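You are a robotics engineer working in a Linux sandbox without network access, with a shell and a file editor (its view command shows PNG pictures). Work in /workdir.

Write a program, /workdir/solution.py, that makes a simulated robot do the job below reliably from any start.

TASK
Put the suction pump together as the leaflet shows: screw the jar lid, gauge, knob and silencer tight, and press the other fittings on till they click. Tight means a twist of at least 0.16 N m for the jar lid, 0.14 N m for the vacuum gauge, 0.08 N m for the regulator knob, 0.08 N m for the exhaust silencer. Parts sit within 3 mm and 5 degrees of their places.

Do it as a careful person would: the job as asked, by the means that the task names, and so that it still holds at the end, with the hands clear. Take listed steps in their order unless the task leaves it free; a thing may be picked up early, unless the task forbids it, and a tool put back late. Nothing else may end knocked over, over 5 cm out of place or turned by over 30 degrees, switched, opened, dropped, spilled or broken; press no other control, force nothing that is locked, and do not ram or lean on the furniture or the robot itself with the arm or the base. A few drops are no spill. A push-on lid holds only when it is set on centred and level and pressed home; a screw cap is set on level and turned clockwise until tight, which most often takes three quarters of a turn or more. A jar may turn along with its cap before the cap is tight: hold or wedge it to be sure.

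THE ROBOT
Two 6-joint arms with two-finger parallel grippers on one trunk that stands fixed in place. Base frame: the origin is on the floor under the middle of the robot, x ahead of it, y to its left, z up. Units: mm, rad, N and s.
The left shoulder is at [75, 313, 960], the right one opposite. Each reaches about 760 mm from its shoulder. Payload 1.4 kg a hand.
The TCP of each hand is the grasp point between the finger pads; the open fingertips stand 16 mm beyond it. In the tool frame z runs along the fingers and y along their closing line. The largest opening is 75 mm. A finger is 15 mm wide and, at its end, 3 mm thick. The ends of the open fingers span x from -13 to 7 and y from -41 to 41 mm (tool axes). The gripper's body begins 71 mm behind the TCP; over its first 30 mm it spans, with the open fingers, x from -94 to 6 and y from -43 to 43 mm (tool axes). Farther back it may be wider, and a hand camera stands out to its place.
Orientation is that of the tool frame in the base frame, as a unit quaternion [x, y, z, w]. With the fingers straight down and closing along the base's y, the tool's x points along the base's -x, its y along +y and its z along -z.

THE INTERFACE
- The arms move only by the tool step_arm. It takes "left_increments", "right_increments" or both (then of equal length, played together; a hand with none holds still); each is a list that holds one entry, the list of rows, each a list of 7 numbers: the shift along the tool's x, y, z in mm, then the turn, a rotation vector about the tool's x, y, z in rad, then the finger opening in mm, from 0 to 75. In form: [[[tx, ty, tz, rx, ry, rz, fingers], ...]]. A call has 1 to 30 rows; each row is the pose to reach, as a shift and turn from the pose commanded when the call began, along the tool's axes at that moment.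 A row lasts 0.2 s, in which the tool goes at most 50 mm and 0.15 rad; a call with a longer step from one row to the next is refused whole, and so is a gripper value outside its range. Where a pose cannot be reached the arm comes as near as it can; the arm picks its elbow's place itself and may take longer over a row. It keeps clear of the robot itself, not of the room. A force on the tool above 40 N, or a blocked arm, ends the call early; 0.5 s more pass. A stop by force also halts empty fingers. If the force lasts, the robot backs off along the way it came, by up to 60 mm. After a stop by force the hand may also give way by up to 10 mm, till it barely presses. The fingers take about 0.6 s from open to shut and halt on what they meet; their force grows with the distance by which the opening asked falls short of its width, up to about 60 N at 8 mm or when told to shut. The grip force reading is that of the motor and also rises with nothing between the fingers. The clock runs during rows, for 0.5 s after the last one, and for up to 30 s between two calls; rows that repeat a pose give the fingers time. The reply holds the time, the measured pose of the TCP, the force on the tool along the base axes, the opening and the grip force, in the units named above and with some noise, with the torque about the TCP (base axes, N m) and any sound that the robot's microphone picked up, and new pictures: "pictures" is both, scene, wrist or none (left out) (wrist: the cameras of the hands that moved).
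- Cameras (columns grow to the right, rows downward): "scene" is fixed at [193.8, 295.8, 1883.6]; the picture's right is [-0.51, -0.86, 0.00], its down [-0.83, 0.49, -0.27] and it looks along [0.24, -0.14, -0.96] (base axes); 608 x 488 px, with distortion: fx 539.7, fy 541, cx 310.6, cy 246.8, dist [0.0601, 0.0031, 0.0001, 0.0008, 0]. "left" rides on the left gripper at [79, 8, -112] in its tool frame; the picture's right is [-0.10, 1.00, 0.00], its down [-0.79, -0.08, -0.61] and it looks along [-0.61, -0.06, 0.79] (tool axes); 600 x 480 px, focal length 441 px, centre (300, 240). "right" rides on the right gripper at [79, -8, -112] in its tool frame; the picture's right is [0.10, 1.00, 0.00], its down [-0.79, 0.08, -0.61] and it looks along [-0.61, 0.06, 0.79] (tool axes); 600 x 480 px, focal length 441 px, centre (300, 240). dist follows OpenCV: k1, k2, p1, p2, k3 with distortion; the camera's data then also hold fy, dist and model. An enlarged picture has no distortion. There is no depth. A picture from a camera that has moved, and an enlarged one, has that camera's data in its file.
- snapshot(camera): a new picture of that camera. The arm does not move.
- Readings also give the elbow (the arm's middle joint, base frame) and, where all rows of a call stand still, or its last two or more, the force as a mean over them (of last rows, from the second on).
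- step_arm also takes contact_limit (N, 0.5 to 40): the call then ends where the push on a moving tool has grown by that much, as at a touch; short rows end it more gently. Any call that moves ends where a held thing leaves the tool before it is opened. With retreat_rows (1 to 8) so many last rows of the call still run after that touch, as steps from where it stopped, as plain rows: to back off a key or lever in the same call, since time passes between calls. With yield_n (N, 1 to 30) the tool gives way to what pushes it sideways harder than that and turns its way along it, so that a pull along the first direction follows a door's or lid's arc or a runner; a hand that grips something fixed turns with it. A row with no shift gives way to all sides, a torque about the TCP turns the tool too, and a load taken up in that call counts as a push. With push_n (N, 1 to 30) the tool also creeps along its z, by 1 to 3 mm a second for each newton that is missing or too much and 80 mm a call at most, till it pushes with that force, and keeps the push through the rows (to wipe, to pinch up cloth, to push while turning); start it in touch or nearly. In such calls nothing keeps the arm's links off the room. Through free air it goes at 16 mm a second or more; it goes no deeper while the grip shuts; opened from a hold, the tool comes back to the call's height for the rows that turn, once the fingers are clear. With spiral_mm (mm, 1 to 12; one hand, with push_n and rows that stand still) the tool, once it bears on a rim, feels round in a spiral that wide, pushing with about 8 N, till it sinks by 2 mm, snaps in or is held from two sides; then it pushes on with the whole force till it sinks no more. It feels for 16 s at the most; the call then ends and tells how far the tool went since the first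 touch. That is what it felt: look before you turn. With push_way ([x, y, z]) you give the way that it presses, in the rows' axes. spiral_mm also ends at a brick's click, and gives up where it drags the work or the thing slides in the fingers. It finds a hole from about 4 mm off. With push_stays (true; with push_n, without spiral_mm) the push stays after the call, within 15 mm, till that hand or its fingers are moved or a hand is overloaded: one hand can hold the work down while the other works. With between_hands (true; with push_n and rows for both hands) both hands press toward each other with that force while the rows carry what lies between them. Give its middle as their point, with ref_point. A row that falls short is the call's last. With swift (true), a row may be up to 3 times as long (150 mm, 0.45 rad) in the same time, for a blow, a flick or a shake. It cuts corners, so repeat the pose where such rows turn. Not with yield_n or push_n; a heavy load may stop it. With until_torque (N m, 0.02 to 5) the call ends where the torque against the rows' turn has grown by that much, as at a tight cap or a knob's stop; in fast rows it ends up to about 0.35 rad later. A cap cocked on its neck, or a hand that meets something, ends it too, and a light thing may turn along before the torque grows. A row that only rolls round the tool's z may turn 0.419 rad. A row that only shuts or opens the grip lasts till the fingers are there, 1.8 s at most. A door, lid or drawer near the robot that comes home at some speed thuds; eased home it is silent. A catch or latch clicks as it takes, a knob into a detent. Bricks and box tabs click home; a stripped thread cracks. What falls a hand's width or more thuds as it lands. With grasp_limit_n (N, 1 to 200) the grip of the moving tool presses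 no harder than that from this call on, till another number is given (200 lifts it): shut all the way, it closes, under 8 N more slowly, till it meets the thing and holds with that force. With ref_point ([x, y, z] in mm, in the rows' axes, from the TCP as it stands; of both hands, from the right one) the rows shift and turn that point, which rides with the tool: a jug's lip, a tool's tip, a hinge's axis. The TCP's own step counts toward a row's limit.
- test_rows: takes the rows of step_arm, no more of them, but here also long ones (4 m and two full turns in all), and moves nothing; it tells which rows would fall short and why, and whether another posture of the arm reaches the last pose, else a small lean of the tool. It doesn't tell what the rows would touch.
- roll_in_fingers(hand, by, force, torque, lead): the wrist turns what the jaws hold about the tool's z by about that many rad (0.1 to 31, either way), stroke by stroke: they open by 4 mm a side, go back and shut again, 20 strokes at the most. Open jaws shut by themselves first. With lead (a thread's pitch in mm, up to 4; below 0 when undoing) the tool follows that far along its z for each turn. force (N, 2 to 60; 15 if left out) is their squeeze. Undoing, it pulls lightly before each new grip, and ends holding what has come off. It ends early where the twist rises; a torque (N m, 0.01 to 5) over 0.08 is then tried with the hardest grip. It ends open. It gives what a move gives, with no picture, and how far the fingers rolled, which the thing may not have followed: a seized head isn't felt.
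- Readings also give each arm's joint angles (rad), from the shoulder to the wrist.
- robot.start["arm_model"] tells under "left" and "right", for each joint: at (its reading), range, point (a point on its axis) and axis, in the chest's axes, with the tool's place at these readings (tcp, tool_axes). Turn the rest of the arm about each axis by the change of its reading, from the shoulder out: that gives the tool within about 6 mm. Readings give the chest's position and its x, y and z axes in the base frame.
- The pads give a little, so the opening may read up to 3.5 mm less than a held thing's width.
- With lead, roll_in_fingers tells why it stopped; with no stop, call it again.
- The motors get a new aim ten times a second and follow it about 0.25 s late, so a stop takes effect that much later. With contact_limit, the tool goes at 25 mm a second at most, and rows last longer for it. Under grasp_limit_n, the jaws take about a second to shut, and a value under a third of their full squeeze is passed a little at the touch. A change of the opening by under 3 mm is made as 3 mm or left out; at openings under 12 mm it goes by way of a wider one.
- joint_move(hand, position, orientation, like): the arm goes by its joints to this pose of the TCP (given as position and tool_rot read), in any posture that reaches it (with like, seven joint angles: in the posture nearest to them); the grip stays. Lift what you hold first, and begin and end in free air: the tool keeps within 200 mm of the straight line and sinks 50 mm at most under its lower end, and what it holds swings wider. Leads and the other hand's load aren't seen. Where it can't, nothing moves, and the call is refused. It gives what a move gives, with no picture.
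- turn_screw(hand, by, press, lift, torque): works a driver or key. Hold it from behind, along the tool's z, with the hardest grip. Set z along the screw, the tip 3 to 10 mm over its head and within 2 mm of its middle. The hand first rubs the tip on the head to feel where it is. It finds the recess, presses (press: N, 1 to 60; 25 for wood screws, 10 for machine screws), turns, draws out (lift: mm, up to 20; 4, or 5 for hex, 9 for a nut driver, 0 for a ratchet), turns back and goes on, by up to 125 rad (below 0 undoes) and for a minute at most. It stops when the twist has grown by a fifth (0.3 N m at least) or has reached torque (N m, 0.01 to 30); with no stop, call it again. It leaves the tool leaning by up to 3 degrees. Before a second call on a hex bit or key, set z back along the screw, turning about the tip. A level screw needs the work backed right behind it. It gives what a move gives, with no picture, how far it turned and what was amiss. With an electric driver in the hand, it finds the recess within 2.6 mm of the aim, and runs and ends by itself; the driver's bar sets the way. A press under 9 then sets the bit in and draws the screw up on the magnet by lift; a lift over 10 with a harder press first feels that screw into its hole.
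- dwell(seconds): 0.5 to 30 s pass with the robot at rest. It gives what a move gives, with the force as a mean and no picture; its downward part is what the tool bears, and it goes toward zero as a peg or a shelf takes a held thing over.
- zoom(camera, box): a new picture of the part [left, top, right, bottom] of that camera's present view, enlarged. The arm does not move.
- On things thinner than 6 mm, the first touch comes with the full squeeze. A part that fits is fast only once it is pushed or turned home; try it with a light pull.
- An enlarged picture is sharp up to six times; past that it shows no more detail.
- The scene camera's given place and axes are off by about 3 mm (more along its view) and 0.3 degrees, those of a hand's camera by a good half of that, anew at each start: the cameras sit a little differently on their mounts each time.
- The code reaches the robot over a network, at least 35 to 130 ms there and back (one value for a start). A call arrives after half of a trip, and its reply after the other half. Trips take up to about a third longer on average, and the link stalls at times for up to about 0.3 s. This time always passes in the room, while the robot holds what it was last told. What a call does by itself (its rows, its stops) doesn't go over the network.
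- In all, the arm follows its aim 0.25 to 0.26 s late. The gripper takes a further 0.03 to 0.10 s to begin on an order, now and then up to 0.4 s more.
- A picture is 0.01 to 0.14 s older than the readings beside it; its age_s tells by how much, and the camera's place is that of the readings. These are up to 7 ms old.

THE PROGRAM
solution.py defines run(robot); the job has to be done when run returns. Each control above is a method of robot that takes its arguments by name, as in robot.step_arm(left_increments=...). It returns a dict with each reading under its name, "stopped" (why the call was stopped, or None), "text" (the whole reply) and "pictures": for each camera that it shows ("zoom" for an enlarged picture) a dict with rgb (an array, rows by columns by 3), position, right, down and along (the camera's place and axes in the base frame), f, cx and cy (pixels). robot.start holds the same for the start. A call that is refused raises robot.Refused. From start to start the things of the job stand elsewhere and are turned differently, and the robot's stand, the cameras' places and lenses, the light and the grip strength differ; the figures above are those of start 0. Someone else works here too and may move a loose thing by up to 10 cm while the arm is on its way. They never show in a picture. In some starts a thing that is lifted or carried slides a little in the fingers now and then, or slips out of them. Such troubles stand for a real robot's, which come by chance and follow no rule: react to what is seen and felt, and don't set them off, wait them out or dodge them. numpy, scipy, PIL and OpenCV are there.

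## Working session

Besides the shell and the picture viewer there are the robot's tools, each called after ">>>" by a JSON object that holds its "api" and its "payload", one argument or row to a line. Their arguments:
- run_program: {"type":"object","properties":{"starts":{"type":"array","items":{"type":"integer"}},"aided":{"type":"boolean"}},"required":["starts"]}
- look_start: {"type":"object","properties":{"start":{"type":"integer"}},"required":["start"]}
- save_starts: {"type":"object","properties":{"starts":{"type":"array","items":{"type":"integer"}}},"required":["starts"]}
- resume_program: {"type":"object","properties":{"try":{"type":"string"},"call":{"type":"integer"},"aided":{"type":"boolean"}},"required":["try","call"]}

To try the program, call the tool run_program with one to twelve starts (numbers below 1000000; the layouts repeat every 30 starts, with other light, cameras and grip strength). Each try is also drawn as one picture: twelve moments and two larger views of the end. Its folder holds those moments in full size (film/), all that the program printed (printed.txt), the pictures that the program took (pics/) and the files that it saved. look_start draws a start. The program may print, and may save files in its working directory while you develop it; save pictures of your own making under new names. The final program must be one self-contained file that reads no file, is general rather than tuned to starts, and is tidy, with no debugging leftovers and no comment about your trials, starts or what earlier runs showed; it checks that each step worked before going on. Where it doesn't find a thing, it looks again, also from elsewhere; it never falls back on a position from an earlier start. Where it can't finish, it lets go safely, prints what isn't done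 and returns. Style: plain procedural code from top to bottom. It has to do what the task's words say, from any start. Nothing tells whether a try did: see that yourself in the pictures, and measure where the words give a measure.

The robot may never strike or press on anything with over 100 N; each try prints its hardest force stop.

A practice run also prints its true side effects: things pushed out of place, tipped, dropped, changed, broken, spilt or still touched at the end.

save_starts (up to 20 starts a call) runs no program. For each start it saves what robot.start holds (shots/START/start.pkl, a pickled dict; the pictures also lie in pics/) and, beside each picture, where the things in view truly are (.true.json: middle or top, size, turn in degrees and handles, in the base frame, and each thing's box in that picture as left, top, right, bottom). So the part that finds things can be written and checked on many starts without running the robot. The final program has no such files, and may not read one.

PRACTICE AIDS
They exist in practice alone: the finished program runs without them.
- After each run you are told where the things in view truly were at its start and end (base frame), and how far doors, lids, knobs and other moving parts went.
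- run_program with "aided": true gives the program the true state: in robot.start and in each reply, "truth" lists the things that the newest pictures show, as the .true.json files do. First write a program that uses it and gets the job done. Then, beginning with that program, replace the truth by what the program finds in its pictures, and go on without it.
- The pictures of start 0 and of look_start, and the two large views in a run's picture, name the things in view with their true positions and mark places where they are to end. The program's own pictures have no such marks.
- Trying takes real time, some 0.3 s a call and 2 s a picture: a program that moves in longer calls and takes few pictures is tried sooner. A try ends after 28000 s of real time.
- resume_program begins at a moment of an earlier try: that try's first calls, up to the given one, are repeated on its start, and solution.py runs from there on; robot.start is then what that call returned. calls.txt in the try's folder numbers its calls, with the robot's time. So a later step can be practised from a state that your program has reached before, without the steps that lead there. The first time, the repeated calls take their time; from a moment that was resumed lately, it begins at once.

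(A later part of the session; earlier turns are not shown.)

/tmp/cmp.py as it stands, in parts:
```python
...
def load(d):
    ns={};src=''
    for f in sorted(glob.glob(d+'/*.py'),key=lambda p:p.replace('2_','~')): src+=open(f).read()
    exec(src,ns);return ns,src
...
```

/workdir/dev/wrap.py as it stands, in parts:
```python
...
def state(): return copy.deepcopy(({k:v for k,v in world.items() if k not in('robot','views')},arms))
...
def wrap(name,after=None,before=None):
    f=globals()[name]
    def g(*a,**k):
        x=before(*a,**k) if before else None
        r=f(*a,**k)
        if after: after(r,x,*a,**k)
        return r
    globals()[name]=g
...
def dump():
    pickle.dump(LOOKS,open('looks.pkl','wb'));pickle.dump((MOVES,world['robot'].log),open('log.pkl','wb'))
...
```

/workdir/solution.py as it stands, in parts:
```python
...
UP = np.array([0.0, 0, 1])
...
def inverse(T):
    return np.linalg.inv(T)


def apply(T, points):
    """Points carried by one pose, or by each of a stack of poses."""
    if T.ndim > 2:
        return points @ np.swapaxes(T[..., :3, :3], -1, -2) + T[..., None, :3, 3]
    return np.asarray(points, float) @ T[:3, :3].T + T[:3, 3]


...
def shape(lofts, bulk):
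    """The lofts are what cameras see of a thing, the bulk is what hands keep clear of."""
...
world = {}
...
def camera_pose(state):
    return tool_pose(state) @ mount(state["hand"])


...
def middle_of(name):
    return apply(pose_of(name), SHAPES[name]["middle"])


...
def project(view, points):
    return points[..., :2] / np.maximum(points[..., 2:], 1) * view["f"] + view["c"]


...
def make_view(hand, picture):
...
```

```bash
cd /workdir && cat src/e_survey.py; grep -n "def snap" -A22 src/d_motion.py; grep -n "def call" -A25 src/d_motion.py; cat dev/wrap.py; cat dev/mk.sh; cat dev/h.py
```

```text
# ---------------------------------------------------------------- looking round

# Places of the left hand (x, y, z; yaw, lean and side tilt in degrees) from which its camera scans the table.
SCAN = ((350, 340, 1040, -70, -10, 20), (350, 470, 1040, -50, -10, 20), (350, 530, 1040, -50, -20, 20),
        (500, 450, 1010, -50, -10, 20), (570, 280, 1000, -80, -10, 20), (350, 110, 1030, -100, -20, 20),
        (260, 120, 1000, -30, 0, 0), (330, 200, 1060, -15, 20, 0), (240, 150, 1000, -10, 0, 0),
        (370, 120, 1010, 30, 0, -10), (470, 130, 980, 20, 10, -10), (500, 430, 1010, 70, 10, -10),
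        (340, 370, 1040, 110, -10, -10), (450, 450, 1010, 0, 15, 0))
SEARCH_ORDER = ("ball", "gasket", "lid", "knob", "wand", "silencer", "elbow", "pipe", "jar", "holster", "cage", "gauge",
                "filter", "handle")


def scan(hand):
    """Pictures of the table from high up; the right arm mirrors the left one."""
    views = []
    spread_fingers(hand, 75)
    for *place, yaw, lean, side in SCAN:
        R = rot_z(np.radians(yaw)) @ rot_y(-np.radians(lean)) @ rot_x(np.radians(side)) @ DOWN
        travel(hand, joints_for("left", pose(R, place)))
        views.append(snap(hand))
    travel(hand, PARKED, rest=0)
    balance_colours(hand, views)
    return views


def calibrate_roughly(hand, views):
    """Sets the wrist's offsets so that the trays' colour falls on the same places in all of a hand's views."""
    cells = np.stack(np.meshgrid(np.arange(150, 750, 9), np.arange(-560, 720, 9), [TABLE_Z + 8]), -1).reshape(-1, 3)
    layers = [np.where(likeness(colour_features(view["image"]), TEAL, 0.02) > 0.5, 1, -1) * view["clear"]
              for view in views]

    def discord(offsets):
        arms[hand]["calibration"][3:6] = offsets
        votes = np.array([sample(layer, pixels_of(view, cells)) for view, layer in zip(views, layers)])
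        ayes, noes = (votes > 0).sum(0), (votes < 0).sum(0)
        return (ayes * noes).sum() / (ayes * (ayes + noes - 1) + 1e-3).sum() + offsets @ offsets

    discord(minimize(discord, np.zeros(3), method="Nelder-Mead",
                     options={"initial_simplex": 0.06 * np.eye(4, 3) - 0.015, "xatol": 0.002, "fatol": 1}).x)


def find_leaflet(views):
    """Notes where the leaflet stands facing the robot, going by the fine detail of its print."""
    face = np.stack(np.meshgrid(np.linspace(-203, 203, 22), [0], np.linspace(8, 300, 9)), -1)[0]
    face = apply(pose(rot_x(-0.61), (0, -94, TABLE_Z)), face)
    xs, ys = np.arange(300, 1300, 10), np.arange(-600, 800, 10)
    cells, votes = np.stack(np.meshgrid(xs, ys, face[0, :, 2], indexing="ij"), -1), []
    for view in views:
        shade = np.log(view["image"].mean(2) + 12)
        printed = (np.abs(shade - cv2.GaussianBlur(shade, (0, 0), 2)) > 0.025) & (shade > 3.9)
        layer = np.minimum(2 * cv2.GaussianBlur(printed.astype(np.float32), (0, 0), 6), 1) - 0.5
        votes.append(sample(layer * unclaimed(view, ()), pixels_of(view, cells)))
    votes = (np.sum(votes, 0) - 0.2) / (np.count_nonzero(votes, 0) + 1)
    trials = []
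    for yaw in np.radians(np.arange(-120, -59, 3)):
        steps = np.rint(face @ rot_z(yaw).T / 10).astype(int)
        scores = sum(np.roll(votes[..., k], -step[:2], (0, 1)) for column in steps for k, step in enumerate(column))
        i, j = np.unravel_index(scores.argmax(), scores.shape)
        trials.append((scores.max(), pose(rot_z(yaw), (xs[i], ys[j], TABLE_Z))))
    score, T = max(trials, key=lambda trial: trial[0])
    if score > 0:
        put("leaflet", T)
        fit(copies(views), {"leaflet": STANDING}, WIDE, steady=True)


def find_pump(views):
    """Finds the pump and calibrates the arms on it. Returns whether the pictures bear that out."""
    rough = {hand: arms[hand]["calibration"].copy() for hand in HANDS}
    for T in guesses("pump", views)[:3]:
        put("pump", T)
        if fit(copies(views), {"pump": STANDING}, WIDEST, calibrate=True)["pump"][0] > KINDS["pump"]["proof"]:
            return True
        for hand in HANDS:
            arms[hand]["calibration"] = rough[hand].copy()
    return False


def find_landmarks(views):
    """Finds the pump and the trays, and calibrates the arms on them. Returns whether the pictures bear that out."""
    world["things"].clear()
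    trays = guesses("jar tray", views) if find_pump(views) else []
    trays = trays[:1] + [T for T in trays if length(T[:3, 3] - trays[0][:3, 3]) > 250][:1]
    if len(trays) < 2:
        return False
    for name, T in zip(TRAYS, trays):
        best_of(name, [T], views, STANDING, WIDEST[:5])
        best_of(name, [pose_of(name) @ pose(rot_z(yaw)) for yaw in (0, np.pi / 2)], views, STANDING, WIDEST[:5])
    support = fit(views, dict.fromkeys(LANDMARKS, STANDING), WIDE[1:], calibrate=True)
    tell_trays_apart(views)
    return all(support[name][0] > KINDS[name]["proof"] for name in LANDMARKS)


def tell_trays_apart(views):
    """Settles which tray is which, and which way round each lies, by where their sockets show."""
    places = [world["things"].pop(name)["pose"] for name in TRAYS]
    best = {}
    for k, T in enumerate(places):
        for name in TRAYS:
            trials = []
            for turned in (T, T @ pose(rot_z(np.pi))):
                put(name, turned)
                share, count = fit(copies(best_views(views, T[:3, 3], 8)), {name: FIXED}, (1,), steady=True)[name]
                trials.append(((share - 0.25) * count, turned))
            best[name, k] = max(trials, key=lambda trial: trial[0])
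            del world["things"][name]
    order = max(((0, 1), (1, 0)), key=lambda order: sum(best[key][0] for key in zip(TRAYS, order)))
    for name, k in zip(TRAYS, order):
        put(name, best[name, k][1])


def viewpoint(hand, point, distances, cost):
    """The cheapest free posture in which a hand's camera sees a point past the fingers, or None."""
    least, most = (-2, -0.5, -0.6, distances[0]), (2, 0.9, 0.6, distances[1])
    yaw, lean, side, distance = world["random"].uniform(least, most, (1500, 4)).T
    offset = point - shoulder(hand)
    R = rot_z(np.arctan2(offset[1], offset[0]) + yaw) @ rot_y(-lean) @ rot_x(side) @ DOWN
    sight = R @ (-0.4, 0, 0.917)
    q = joints_at(hand, pose(R, point - sight * distance[:, None] - R @ mount(hand)[:3, 3]))
    usable = np.flatnonzero((joint_room(hand, q) > 0.04) & (sight[:, 2] < -0.4))
    for k in usable[np.argsort(cost(q[usable], sight[usable]))][:80]:
        line = np.c_[point - sight[k] * np.arange(50, distance[k], 10)[:, None]]
        if arm_clearance(hand, q[k]) > 32 and clearance(np.c_[line, np.zeros(len(line))]) > 8:
            return q[k]
    return None


def look_from_elsewhere(hand, point, views, distances=(200, 380)):
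    """Adds a picture of a point, taken in a posture unlike those of the views so far."""
    earlier = np.array([view["q"] for view in views if view["hand"] == hand] + [PARKED])

    def cost(q, sight):
        novelty = np.linalg.norm((q[:, None] - earlier) * (1, 1, 1, 2, 1.5, 0.5), axis=2).min(1)
        return 0.3 * np.linalg.norm(q - arms[hand]["q"], axis=1) - novelty

    goal = viewpoint(hand, point, distances, cost)
    if goal is not None:
        travel(hand, goal)
        views.append(snap(hand))


def survey():
    """Calibrates the arms and finds the pump, the trays, the leaflet and the parts."""
    for hand in HANDS:
        travel(hand, PARKED, rest=0)
    views = []
    for hand in HANDS:
        own = scan(hand)
        calibrate_roughly(hand, own)
        views += own
    if not find_landmarks(views):
        raise Setback("the pump and the trays were not found")
    world["wall"] = max(pose_of(name)[1, 3] for name in TRAYS) + 290
    find_leaflet(views)
    found = [name for name in SEARCH_ORDER if find(name, views)]
    world["unseen top"] = TABLE_Z - 60
    for hand in HANDS:
        for opening in (50, 25, 0, 75):
            spread_fingers(hand, opening)
            look_from_elsewhere(hand, middle_of("pump") + 45 * UP, views)
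        travel(hand, PARKED, rest=0)
    spreads = {**dict.fromkeys(LANDMARKS, STANDING), **dict.fromkeys(found, RESTING)}
    fit(views, spreads, (6, 3, 1.6, 1, 1), calibrate=True)
    for name in SEARCH_ORDER:
        if name not in found:
            find(name, views)
    return views
350:def snap(hand):
351-    return make_view(hand, world["robot"].snapshot(camera=hand)["pictures"][hand])
352-
353-
354-def begin(robot):
355-    world.update(robot=robot, random=np.random.default_rng(0), things={}, fitted=[], lost={}, doubted={}, change=None,
356-                 heard="", shifts=0, wall=630)
357-    world["unseen top"] = TABLE_Z + 160
358-    for hand in HANDS:
359-        arms[hand] = {"hand": hand, "calibration": np.zeros(len(CALIBRATION_SPREAD)), "gain": np.ones(3, np.float32),
360-                      "error": np.zeros(6), "lag": np.zeros(6), "friction": BACK_AND_ON * FRICTION, "grip": 75}
361-    take_in(robot.start)
362-    for hand in HANDS:
363-        rest_here(hand)
"""dev wrapper: exec after h.py. Proxy logs all calls; checkpoints; diagnostics."""
import json,copy,traceback
class Proxy:
    def __init__(s,robot): s.r=robot;s.start=robot.start;s.Refused=robot.Refused;s.n=0;s.log={};s.t=robot.start.get('t',0);s.real=0;s.last=robot.start;s.truth={t['name']:t for t in robot.start.get('truth',[])};s.fresh=set()
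    def __getattr__(s,name):
        def call(**kw):
            t0=time.time();s.n+=1
            r=getattr(s.r,name)(**kw);s.real+=time.time()-t0;s.t=r.get('t',s.t)
            if 'truth' in r: s.fresh={t['name'] for t in r['truth']}
            for t in r.get('truth',[]): s.truth[t['name']]=t
            s.log[s.n]=(name,kw,dict(r))
            if name=='snapshot':
                p=r['pictures'][kw['camera']];Image.fromarray(p['rgb']).save(f'snap_{s.n}.png',compress_level=1)
                s.log[s.n][2]['pictures']={kw['camera']:{k:v for k,v in p.items() if k!='rgb'}}
            if name!='snapshot':
                s.last=r
                x=[l[:110] for l in r['text'].splitlines() if 'torque grew' not in l and not l.startswith(('left_','right_','head ','chest','t:','stops so far','left joints','right joints'))]
                if x: say('TEXT',*x)
            return r
        return call
def say(*a): print('%4.0f #%d'%(world['robot'].t,world['robot'].n),*a,flush=True)
def state(): return copy.deepcopy(({k:v for k,v in world.items() if k not in('robot','views')},arms))
def checkpoint():
    R=world['robot'];pickle.dump((state(),R.n,R.truth),open(f'cp_{R.n}.pkl','wb'))
def restore(robot,path):
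    (w,a),n,truth=pickle.load(open(path,'rb'));world.update(w);arms.update(a);world.setdefault('wall',pose_of('jar tray')[1,3]+290);world['robot']=robot;robot.n=n;robot.truth={**truth,**robot.truth}
LOOKS={};MOVES=[];NOW=[None]
def off_truth(n):
    tr=world['robot'].truth
    if n is None or LONG[n] not in world['robot'].fresh or n not in world['things']: return ''
    ref=min(LANDMARKS,key=lambda l:length(middle_of(l)-middle_of(n)))
    if LONG[ref] not in tr: return ''
    t=tr[LONG[n]];G=truth_pose(tr[LONG[ref]],ref);G[2,3]=TABLE_Z;T=G@inverse(pose_of(ref))@pose_of(n)
    return 'd%s tilt %.0f/%s'%((apply(T,SHAPES[n]['middle'])-t['centre']).round().astype(int),np.degrees(tilt(T)),t.get('tilt'))
def wrap(name,after=None,before=None):
    f=globals()[name]
    def g(*a,**k):
        x=before(*a,**k) if before else None
        r=f(*a,**k)
        if after: after(r,x,*a,**k)
        return r
    globals()[name]=g
SUP={}
wrap('snap',lambda v,x,h:v.update(n=world['robot'].n,opening=arms[h]['opening']))
wrap('fit',lambda r,x,*a,**k:SUP.update(r))
def _looked(view,before,hand):
    n=world['robot'].n;m=held_by(hand)
    LOOKS[n]=(slim(view),before,state(),NOW[0],copy.deepcopy(world['robot'].truth))
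    say('look',hand[0],'pump %.2f/%d'%SUP['pump'],*(['held %.2f/%d'%SUP[m]] if m else []),off_truth(NOW[0]),'e%d'%(1e3*np.abs(view['error']).max()))
wrap('look',_looked,lambda *a:state())
def _drove(r,x,hand,commands,*_,**o):
    a=arms[hand];MOVES.append(dict(n=world['robot'].n,hand=hand,q0=x[0],c0=x[1],q=a['q'].copy(),c=a['command'].copy(),push=a['push'].copy(),rows=len(commands),by=sys._getframe(2).f_code.co_name))
wrap('drive',_drove,lambda hand,*a,**k:(arms[hand]['q'].copy(),arms[hand]['command'].copy()))
def _miss(hand,goal,point,weights):
    o=pose(None,apply(inverse(goal),point));return difference(goal@o,tool_pose(arms[hand])@o)
wrap('trim',lambda r,x,*a:say('trim',x[0][:3].round(1),'->',_miss(*a)[:3].round(1),'%.1fdeg'%np.degrees(length(_miss(*a)[3:5])),world['robot'].n-x[1]),lambda *a:(_miss(*a),world['robot'].n))
COUNT={}
def _adv(name):
    COUNT.setdefault(name+'t',world['robot'].t);checkpoint()
    assert world['robot'].t-COUNT[name+'t']<900,'abort'
    NOW[0]=name;say('==',name,parent_of(name) if name in world['things'] else 'MISSING')
wrap('advance',None,_adv)
_assemble=assemble
def assemble(name):
    COUNT.pop(name+'t',None)
    try: _assemble(name)
    except AssertionError:
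        print('x: ABORTED')
        rest_hands()
wrap('tow_pump',lambda r,x,*a:say('TEXT towed',a[0],a[1][0],middle_of('pump').round(),world['robot'].truth.get('pump unit',{}).get('centre')),lambda *a:(checkpoint(),NOW.__setitem__(0,'pump')))
wrap('choose_grasp',lambda r,x,n,*a:say('grasp',r[0],r[1][0],round(np.degrees(LEANS[r[1][1]])),r[1][2],r[2]))
wrap('shows_on_seat',lambda r,x,n,v:print('   seat',n,'%.2f'%SUP[n][0],'' if r else 'NO',off_truth(n)))
wrap('plan_strokes',lambda r,x,n:say('strokes',r[0],round(np.degrees(LEANS[r[1][1]])),round(np.degrees(r[2]))))
wrap('take',lambda r,x,h,n,i:say('took',arms[h]['opening'],x),lambda h,n,i:'%.2f/%d '%SUP[n]+off_truth(n))
wrap('lead_in',lambda r,x,h,n,*a:say('lead_in',r,offset_of(n).round(1),'F',arms[h]['force'].round()))
wrap('bear',lambda r,x,h,f,*a:say('bear',int(f),offset_of(NOW[0]).round(1) if held_by(h) else '','%.1fdeg'%np.degrees(tilt(pose_of(NOW[0]))) if held_by(h) else '','F',arms[h]['force'].round()))
wrap('turn',lambda r,x,h,n,T,an,*a,**k:k.get('swift') or say('turn',r,'%.0f/%.0f'%(np.degrees(-heading(tool_pose(arms[h])@inverse(T)))%360,np.degrees(an[-1])),'Mz',world['robot'].last[h+'_moment'][2],'grip',world['robot'].last[h+'_grip_force']))
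BEST=[]
wrap('swivel',None,lambda n,a:say('TEXT swivel %.1f'%np.degrees(a),[world['robot'].truth.get(LONG[m],{}).get('yaw') for m in (n,'lid')]))
wrap('best_of',lambda r,x,n,*a:BEST.append((r,SUP[n][1],middle_of(n)[2])))
wrap('lift',lambda r,x,h,*a:say('lifted %.0f'%(tool_pose(arms[h])[2,3]-x),*a),lambda h,*a:tool_pose(arms[h])[2,3])
wrap('tray_comes_along',lambda r,x,h,n,T:say('TEXT' if r else 'along','ALONG' if r else '',*['%.2f/%d@%.0f'%b for b in BEST[-2:]]))
def _surveyed(r,x):
    tr=world['robot'].truth;pickle.dump(([slim(v) for v in r],state(),tr),open('survey.pkl','wb'))
    say('survey',[n for n in PARTS if n not in world['things']],[(n,np.r_[versus(tr,n)].round().tolist()) for n in PARTS if tr and n in world['things'] and LONG[n] in tr and (length(versus(tr,n)[0])>5 or abs(versus(tr,n)[1])>4 or abs(versus(tr,n)[2])>6)])
wrap('survey',_surveyed)
def _found(r,x,name,views):
    if True:
        R=world['robot'];pickle.dump((name,[slim(v) for v in views],x,R.truth),open(f'find_{R.n}.pkl','wb'))
        t=R.truth.get(LONG[name],{});say('found',r,len(views),off_truth(name),t.get('centre'),t.get('tilt'))
wrap('find_again',_found,lambda *a,**k:state())
def dropping(names):
    """practice only: open the fingers part of the way to the seat"""
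    f=put_on;left=set(names);rng=np.random.default_rng(1)
    def g(hand,name,seat):
        if name not in left: return f(hand,name,seat)
        left.remove(name);a=true_joints(hand);way=np.array([a]+route(hand,joints_at(hand,tool_over(name,seat,JOBS[name]['entry']+22))))
        way=np.vstack([np.linspace(u,v,10) for u,v in zip(way,way[1:])]);way=way[1:2+int(rng.uniform(0.1,0.75)*len(way))]
        drive(hand,commands_along(hand,way,38,0));set_grip(hand,min(arms[hand]['opening']+25,75));lose(name);raise Setback('TEST DROP')
    globals()['put_on']=g
def dump():
    pickle.dump(LOOKS,open('looks.pkl','wb'));pickle.dump((MOVES,world['robot'].log),open('log.pkl','wb'))
_run=run
def dev_run(robot,body=None):
    robot=Proxy(robot);sys.stdout=open('o.txt','w');t0=time.time()
    try: (body or _run)(robot)
    except Exception: print('\n'.join(l for l in traceback.format_exc().splitlines() if l.strip(' ~^') and '<string>' not in l)[-500:])
    say('end; real %.0f in calls %.0f'%(time.time()-t0,robot.real));dump();sys.stdout.flush()
def resume(path,names):
    def body(robot):
        restore(robot,glob.glob('/workdir/runs/%s*/cp_%s.pkl'%tuple(path.split(':')))[0])
        for name in names: assemble(name)
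    return lambda robot:dev_run(robot,body)
run=dev_run
# mk.sh dev|final|inline [extra code]
cd /workdir
parts() { (cd src; cat a_*.py b_*.py b2_*.py c_*.py c2_*.py d_*.py e_*.py f_*.py g_*.py h_*.py); }
if [ "$1" = final ]; then parts > solution.py
elif [ "$1" = inline ]; then (parts; grep -v '^for _f in' dev/h.py; cat dev/wrap.py; printf "$2\n") > solution.py
else printf "exec(open('/workdir/dev/h.py').read());exec(open('/workdir/dev/wrap.py').read())\n$2\n" > solution.py; fi
"""dev harness: exec all src files into the caller's namespace"""
import glob,pickle,sys,time,os
for _f in sorted(glob.glob('/workdir/src/*.py')): exec(compile(open(_f).read(),_f,'exec'))
np.set_printoptions(precision=2,suppress=True,linewidth=200)
from PIL import Image
LONG={'pump':'pump unit','jar':'collection jar','cage':'float cage','ball':'float ball','gasket':'jar gasket','holster':'wand holster','wand':'suction wand','lid':'jar lid','elbow':'patient elbow','filter':'bacteria filter','pipe':'link pipe','gauge':'vacuum gauge','knob':'regulator knob','silencer':'exhaust silencer','handle':'carrying handle','jar tray':'jar tray','fittings tray':'fittings tray','leaflet':'suction pump leaflet'}
CN='BARE TEAL CREAM DARK BLUE BRASS WHITE GREY GLASS RED ORANGE YELLOW GREEN PURPLE SKY BRONZE STEEL BLACK CASE SLATE'.split()
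def hcat(ims):
    h=max(i.shape[0] for i in ims)
    return np.hstack([np.pad(i,((0,h-i.shape[0]),(0,3),(0,0))) for i in ims])
def vcat(ims):
    h=max(i.shape[1] for i in ims)
    return np.vstack([np.pad(i,((0,3),(0,h-i.shape[1]),(0,0))) for i in ims])
def grid(ims,cols): return vcat([hcat(ims[i:i+cols]) for i in range(0,len(ims),cols)])
def show(im,name='/workdir/v/a.png'): Image.fromarray(im).save(name)
def drawn(view,names=None,scale=1,box=None,fingers=False,spacing=3):
    im=np.clip(255*(np.maximum(view['image'],0)/170)**0.75,0,255).astype(np.uint8)
    o=np.zeros(2)
    if box is not None:
        cx,cy,r=box;o=np.rint([cx-r,cy-r]);r=int(r)
        im=cv2.warpAffine(im,np.array([[1,0,-o[0]],[0,1,-o[1]]],float),(2*r,2*r))
    im=cv2.resize(im,None,fx=scale,fy=scale,interpolation=cv2.INTER_CUBIC)
    C=inverse(camera_pose(view))
    ls=[outline(view,SHAPES[n],C@pose_of(n,view),solids_in(view,[n]),spacing) for n in (world['things'] if names is None else names) if n in world['things']]
    if fingers: ls.append(outline(view,view['fingers'],inverse(mount(view['hand'])),[],4,False))
    for l in ls:
        for u in ((l['uv']-o+0.5)*scale).astype(int):
            if 0<=u[0]<im.shape[1]-1 and 0<=u[1]<im.shape[0]-1:
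                im[u[1],u[0]]=(255,0,255)
                if scale>1.9: im[u[1]:u[1]+2,u[0]:u[0]+2]=(255,0,255)
    return im
def crop(view,name,size=300,names=None,pad=1.15):
    P=apply(inverse(camera_pose(view))@pose_of(name,view),SHAPES[name]['middle']);u=project(view,P);r=int(np.clip(pad*SHAPES[name]['radius']*view['f']/max(P[2],30),25,300))
    return drawn(view,[name] if names is None else names,size/2/r,(u[0],u[1],r))
def truth_pose(t,name):
    R=rot_z(np.radians(t['yaw']));p=np.array(t['centre'])-R@SHAPES[name]['middle'];p[2]=t['foot_top_z'][0]
    return pose(R,p)
def blank():
    world.clear();world['things']={};world['wall']=900
    for h in HANDS: arms[h]=dict(hand=h,calibration=np.zeros(len(CALIBRATION_SPREAD)),gain=np.ones(3,np.float32),error=np.zeros(6),lag=np.zeros(6),levers=np.zeros(6),q=np.array([-.7,-.15,1.9,1.4,1.57,0]),opening=75)
def load009(st):
    truth,out=pickle.load(open(f'/workdir/runs/009_start{st}/z.pkl','rb'))
    blank();views=[]
    for h,T,r in out:
        q=np.delete(r[h+'_joint angles'],2);a=arms[h]
        a['lag']=np.clip(a['lag']+(q-a['q'])/.003,-1,1);a['q']=q;a['levers']=weight_levers(h,q);a['opening']=r[h+'_opening']
        views.append(make_view(h,r['pictures'][h]))
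    for h in HANDS: balance_colours(h,[v for v in views if v['hand']==h])
    return truth,views
def load011(st):
    truth,out=pickle.load(open(f'/workdir/runs/011_start{st}/z.pkl','rb'))
    blank();views=[]
    for h,T,r,n,z in out:
        q=np.delete(r[h+'_joint angles'],2);a=arms[h]
        a['lag']=np.clip(a['lag']+(q-a['q'])/.003,-1,1);a['q']=q;a['levers']=weight_levers(h,q);a['opening']=r[h+'_opening']
        views.append(make_view(h,r['pictures'][h]));views[-1].update(target=n,zoom=z,opening=a['opening'],cam={k:v for k,v in r['pictures'][h].items() if k!='rgb'})
    for h in HANDS: balance_colours(h,[v for v in views if v['hand']==h])
    return truth,views
def report(views):
    for h in HANDS:
        c=arms[h]['calibration'];k=np.array([1,1,1,1e3,1e3,1e3])
        print('   ',(c[OFFSET]*1e3).round(),(c[PLAY]*1e3).round(1),(c[MOUNT]*k).round(1),(c[ROOT]*k).round()[:5],(c[SAG][1:5]*1e3).round(),'err',(np.std([v['error'] for v in views if v['hand']==h],0)*1e3).round(1))
def zoomed(v):
    z=v['zoom'];s=z['f']/v['f'];c=np.array([z['cx'],z['cy']])-.5;h,w=z['rgb'].shape[:2]
    M=np.array([[s,0,c[0]-s*v['c'][0]],[0,s,c[1]-s*v['c'][1]]])
    return {**v,'f':z['f'],'c':c,'error':v['error'].copy(),'image':cv2.GaussianBlur(z['rgb'].astype(np.float32),(0,0),0.7)*arms[v['hand']]['gain'],'clear':cv2.warpAffine(v['clear'].astype(np.uint8),M,(w,h))>0}

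def loadcal(st,tag='cal'):
    truth,views=load011(st) if st in (0,2,6,10) else load009(st)
    w,a,errs=pickle.load(open(f'/workdir/dev/{tag}{st}.pkl','rb'));world.update(w);arms.update(a)
    for v,e in zip(views,errs): v['error']=e
    return truth,views
def savecal(st,views,tag='cal'): pickle.dump((world,arms,[v['error'] for v in views]),open(f'/workdir/dev/{tag}{st}.pkl','wb'))
STARTS=(0,2,6,10,1,3,4,5,7,8,9,11,13,15,18)
ORDER=('ball','gasket','lid','knob','wand','silencer','elbow','pipe','jar','holster','cage','filter','gauge','handle')
def versus(truth,n):
    t=truth[LONG[n]];tray='jar tray' if t['centre'][1]>100 else 'fittings tray';G=truth_pose(truth[tray],tray)@inverse(pose_of(tray))
    T=G@pose_of(n);d=apply(T,SHAPES[n]['middle'])-t['centre']
    return d,np.degrees(tilt(T))-t.get('tilt',0),np.degrees(wrapped(heading(T)-np.radians(t['yaw']),KINDS[n]['period'])) if KINDS[n]['period'] else 0
def loadraw(st):
    f=sorted(glob.glob(f'/workdir/runs/01[45]_start{st}/z.pkl')+glob.glob(f'/workdir/data/scan{st}.pkl'))[-1]
    truth,raw=pickle.load(open(f,'rb'));blank();views=[];world.update({'unseen top':900,'random':np.random.default_rng(0),'heard':''})
    for h,a,p in raw:
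        arms[h].update(a);arms[h]['opening']=float(a['opening']);views.append(make_view(h,p))
    for h in HANDS: balance_colours(h,[v for v in views if v['hand']==h]);arms[h].update(q=PARKED.copy(),grip=75)
    return truth,views
RAWS=(0,1,2,3,4,7,8,9,11,13)
def loadworld(st,tag):
    truth,views=loadraw(st)
    w,a,errs=pickle.load(open(f'/workdir/dev/{tag}{st}.pkl','rb'));world.update(w);arms.update(a)
    for v,e in zip(views,errs): v['error']=e
    return truth,views
def loadrun(run,last=80,first=0):
    """views of a run's snapshots, rebuilt from its log (and pics in older runs)"""
    import json
    d=glob.glob(f'/workdir/runs/{run}*')[0];M,log=pickle.load(open(d+'/log.pkl','rb'));blank();views=[];truth={}
    world.update({'unseen top':900,'random':np.random.default_rng(0),'heard':'','fitted':[]})
    js={f:json.load(open(f)) for f in sorted(glob.glob(d+'/pics/*t.json'))}
    for n,(name,kw,r) in log.items():
        if n>last: break
        for t in r.get('truth',[]): truth[t['name']]=t
        if name!='snapshot': take_in(r)
        elif n>=first:
            h=kw['camera'];p=(forward(h,arms[h]['q'])@CAMERA_MOUNT[h])[:3,3]
            if 'pictures' in r: pic=r['pictures'][h]
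            else:
                f=min(js,key=lambda f:length(js[f]['position']-p))
                if length(js[f]['position']-p)>8: continue
                pic={**js[f],'rgb':np.array(Image.open(f[:-4]+'png'))[...,:3]}
            views.append(make_view(h,pic));views[-1]['n']=n
    for h in HANDS: balance_colours(h,[v for v in views if v['hand']==h]);arms[h].update(q=PARKED.copy(),grip=75)
    return truth,views
def at_call(run,first,last):
    """state of the last checkpoint up to call first, and the views taken in calls first..last"""
    d=glob.glob(f'/workdir/runs/{run}*')[0];M,log=pickle.load(open(d+'/log.pkl','rb'))
    k=max(n for n in (int(f.split('cp_')[1][:-4]) for f in glob.glob(d+'/cp_*.pkl')) if n<=first)
    (w,a),_,truth=pickle.load(open(f'{d}/cp_{k}.pkl','rb'));world.clear();world.update(w);arms.update(a);views=[]
    for n in range(k+1,last+1):
        name,kw,r=log[n]
        for t in r.get('truth',[]): truth[t['name']]=t
        if name!='snapshot': take_in(r)
        elif n>=first: views.append(make_view(kw['camera'],{**r['pictures'][kw['camera']],'rgb':np.array(Image.open(f'{d}/snap_{n}.png'))}));views[-1]['n']=n
    return truth,views
def slim(v): return {**{k:x for k,x in v.items() if k not in('image','clear','fingers')},'mean':v['image'].mean((0,1),dtype=float)}
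def fat(v,d):
    if 'image' in v: return {**v,'image':v['image'].astype(np.float32)}
    a=arms[v['hand']];o=a['opening'];a['opening']=v['opening']
    w=make_view(v['hand'],dict(rgb=np.array(Image.open(f"{d}/snap_{v['n']}.png")),f=v['f'],cx=0,cy=0));a['opening']=o
    w=make_view2(v,w);w['image']*=(v['mean']/w['image'].mean((0,1),dtype=float)).astype(np.float32);return w
def make_view2(v,w):
    w={**w,**v};hidden=np.zeros(w['image'].shape[:2],np.uint8)
    for quad in project(w,apply(inverse(mount(w['hand'])),w['fingers']['quads'])): cv2.fillPoly(hidden,[np.rint(quad).astype(np.int32)],1)
    w['clear']=cv2.dilate(hidden,np.ones((9,9),np.uint8))==0;return w

def tilt(T): return np.arccos(np.clip(T[2,2],-1,1))
```

```bash
cd /workdir && cat > dev/zcol.py <<'EOF'
def enlarged(view, point, radius):
    inside = apply(inverse(camera_pose(view)), point)
    half = radius * view["f"] / inside[2] * np.array([1.25, 1])
    middle = np.clip(project(view, inside), half, view["image"].shape[1::-1] - half)
    box = np.rint(np.r_[middle - half, middle + half]).astype(int).tolist()
    picture = world["robot"].zoom(camera=view["hand"], box=box)["pictures"]["zoom"]
    return {**make_view(view["hand"], picture), "error": view["error"]}
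INSP=[None]
def _lfe(r,x,hand,point,views,*a):
    if INSP[0] and len(views)>x: views[-1]['close']=enlarged(views[-1],middle_of('lid')+10*UP,45)
wrap('look_from_elsewhere',_lfe,lambda h,p,v,*a:len(v))
def _insp(r,x,name):
    INSP[0]=None;R=world['robot']
    if name in('lid','elbow'): pickle.dump((name,r,state(),R.truth),open(f'insp_{R.n}.pkl','wb'))
wrap('inspect',_insp,lambda n:INSP.__setitem__(0,n in('lid','elbow')))
LEAFLET_STEPS=(("jar",), ("cage",), ("ball",), ("gasket",), ("lid",), ("elbow",))
EOF
bash dev/mk.sh dev "exec(open('/workdir/dev/zcol.py').read())"; cat solution.py; python - <<'EOF'
import pickle,glob
w,a,v,tr,end=pickle.load(open(glob.glob('/tmp/lid_*.pkl')[0],'rb'));print(tr['jar lid'],tr['patient elbow'])
EOF
df -h /workdir | tail -1
```

```text
exec(open('/workdir/dev/h.py').read());exec(open('/workdir/dev/wrap.py').read())
exec(open('/workdir/dev/zcol.py').read())
{'name': 'jar lid', 'centre': [333.0, 99.0, 870.0], 'size': [58.0, 58.0, 40.0], 'yaw': 6.0, 'tilt': 0, 'foot_top_z': [850.0, 890.0]} {'name': 'patient elbow', 'centre': [221.0, 424.0, 757.0], 'size': [14.0, 27.0, 26.0], 'yaw': -93.0, 'tilt': 0, 'foot_top_z': [744.0, 770.0]}
/dev/vda        252G   15G   68G  18% /
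```

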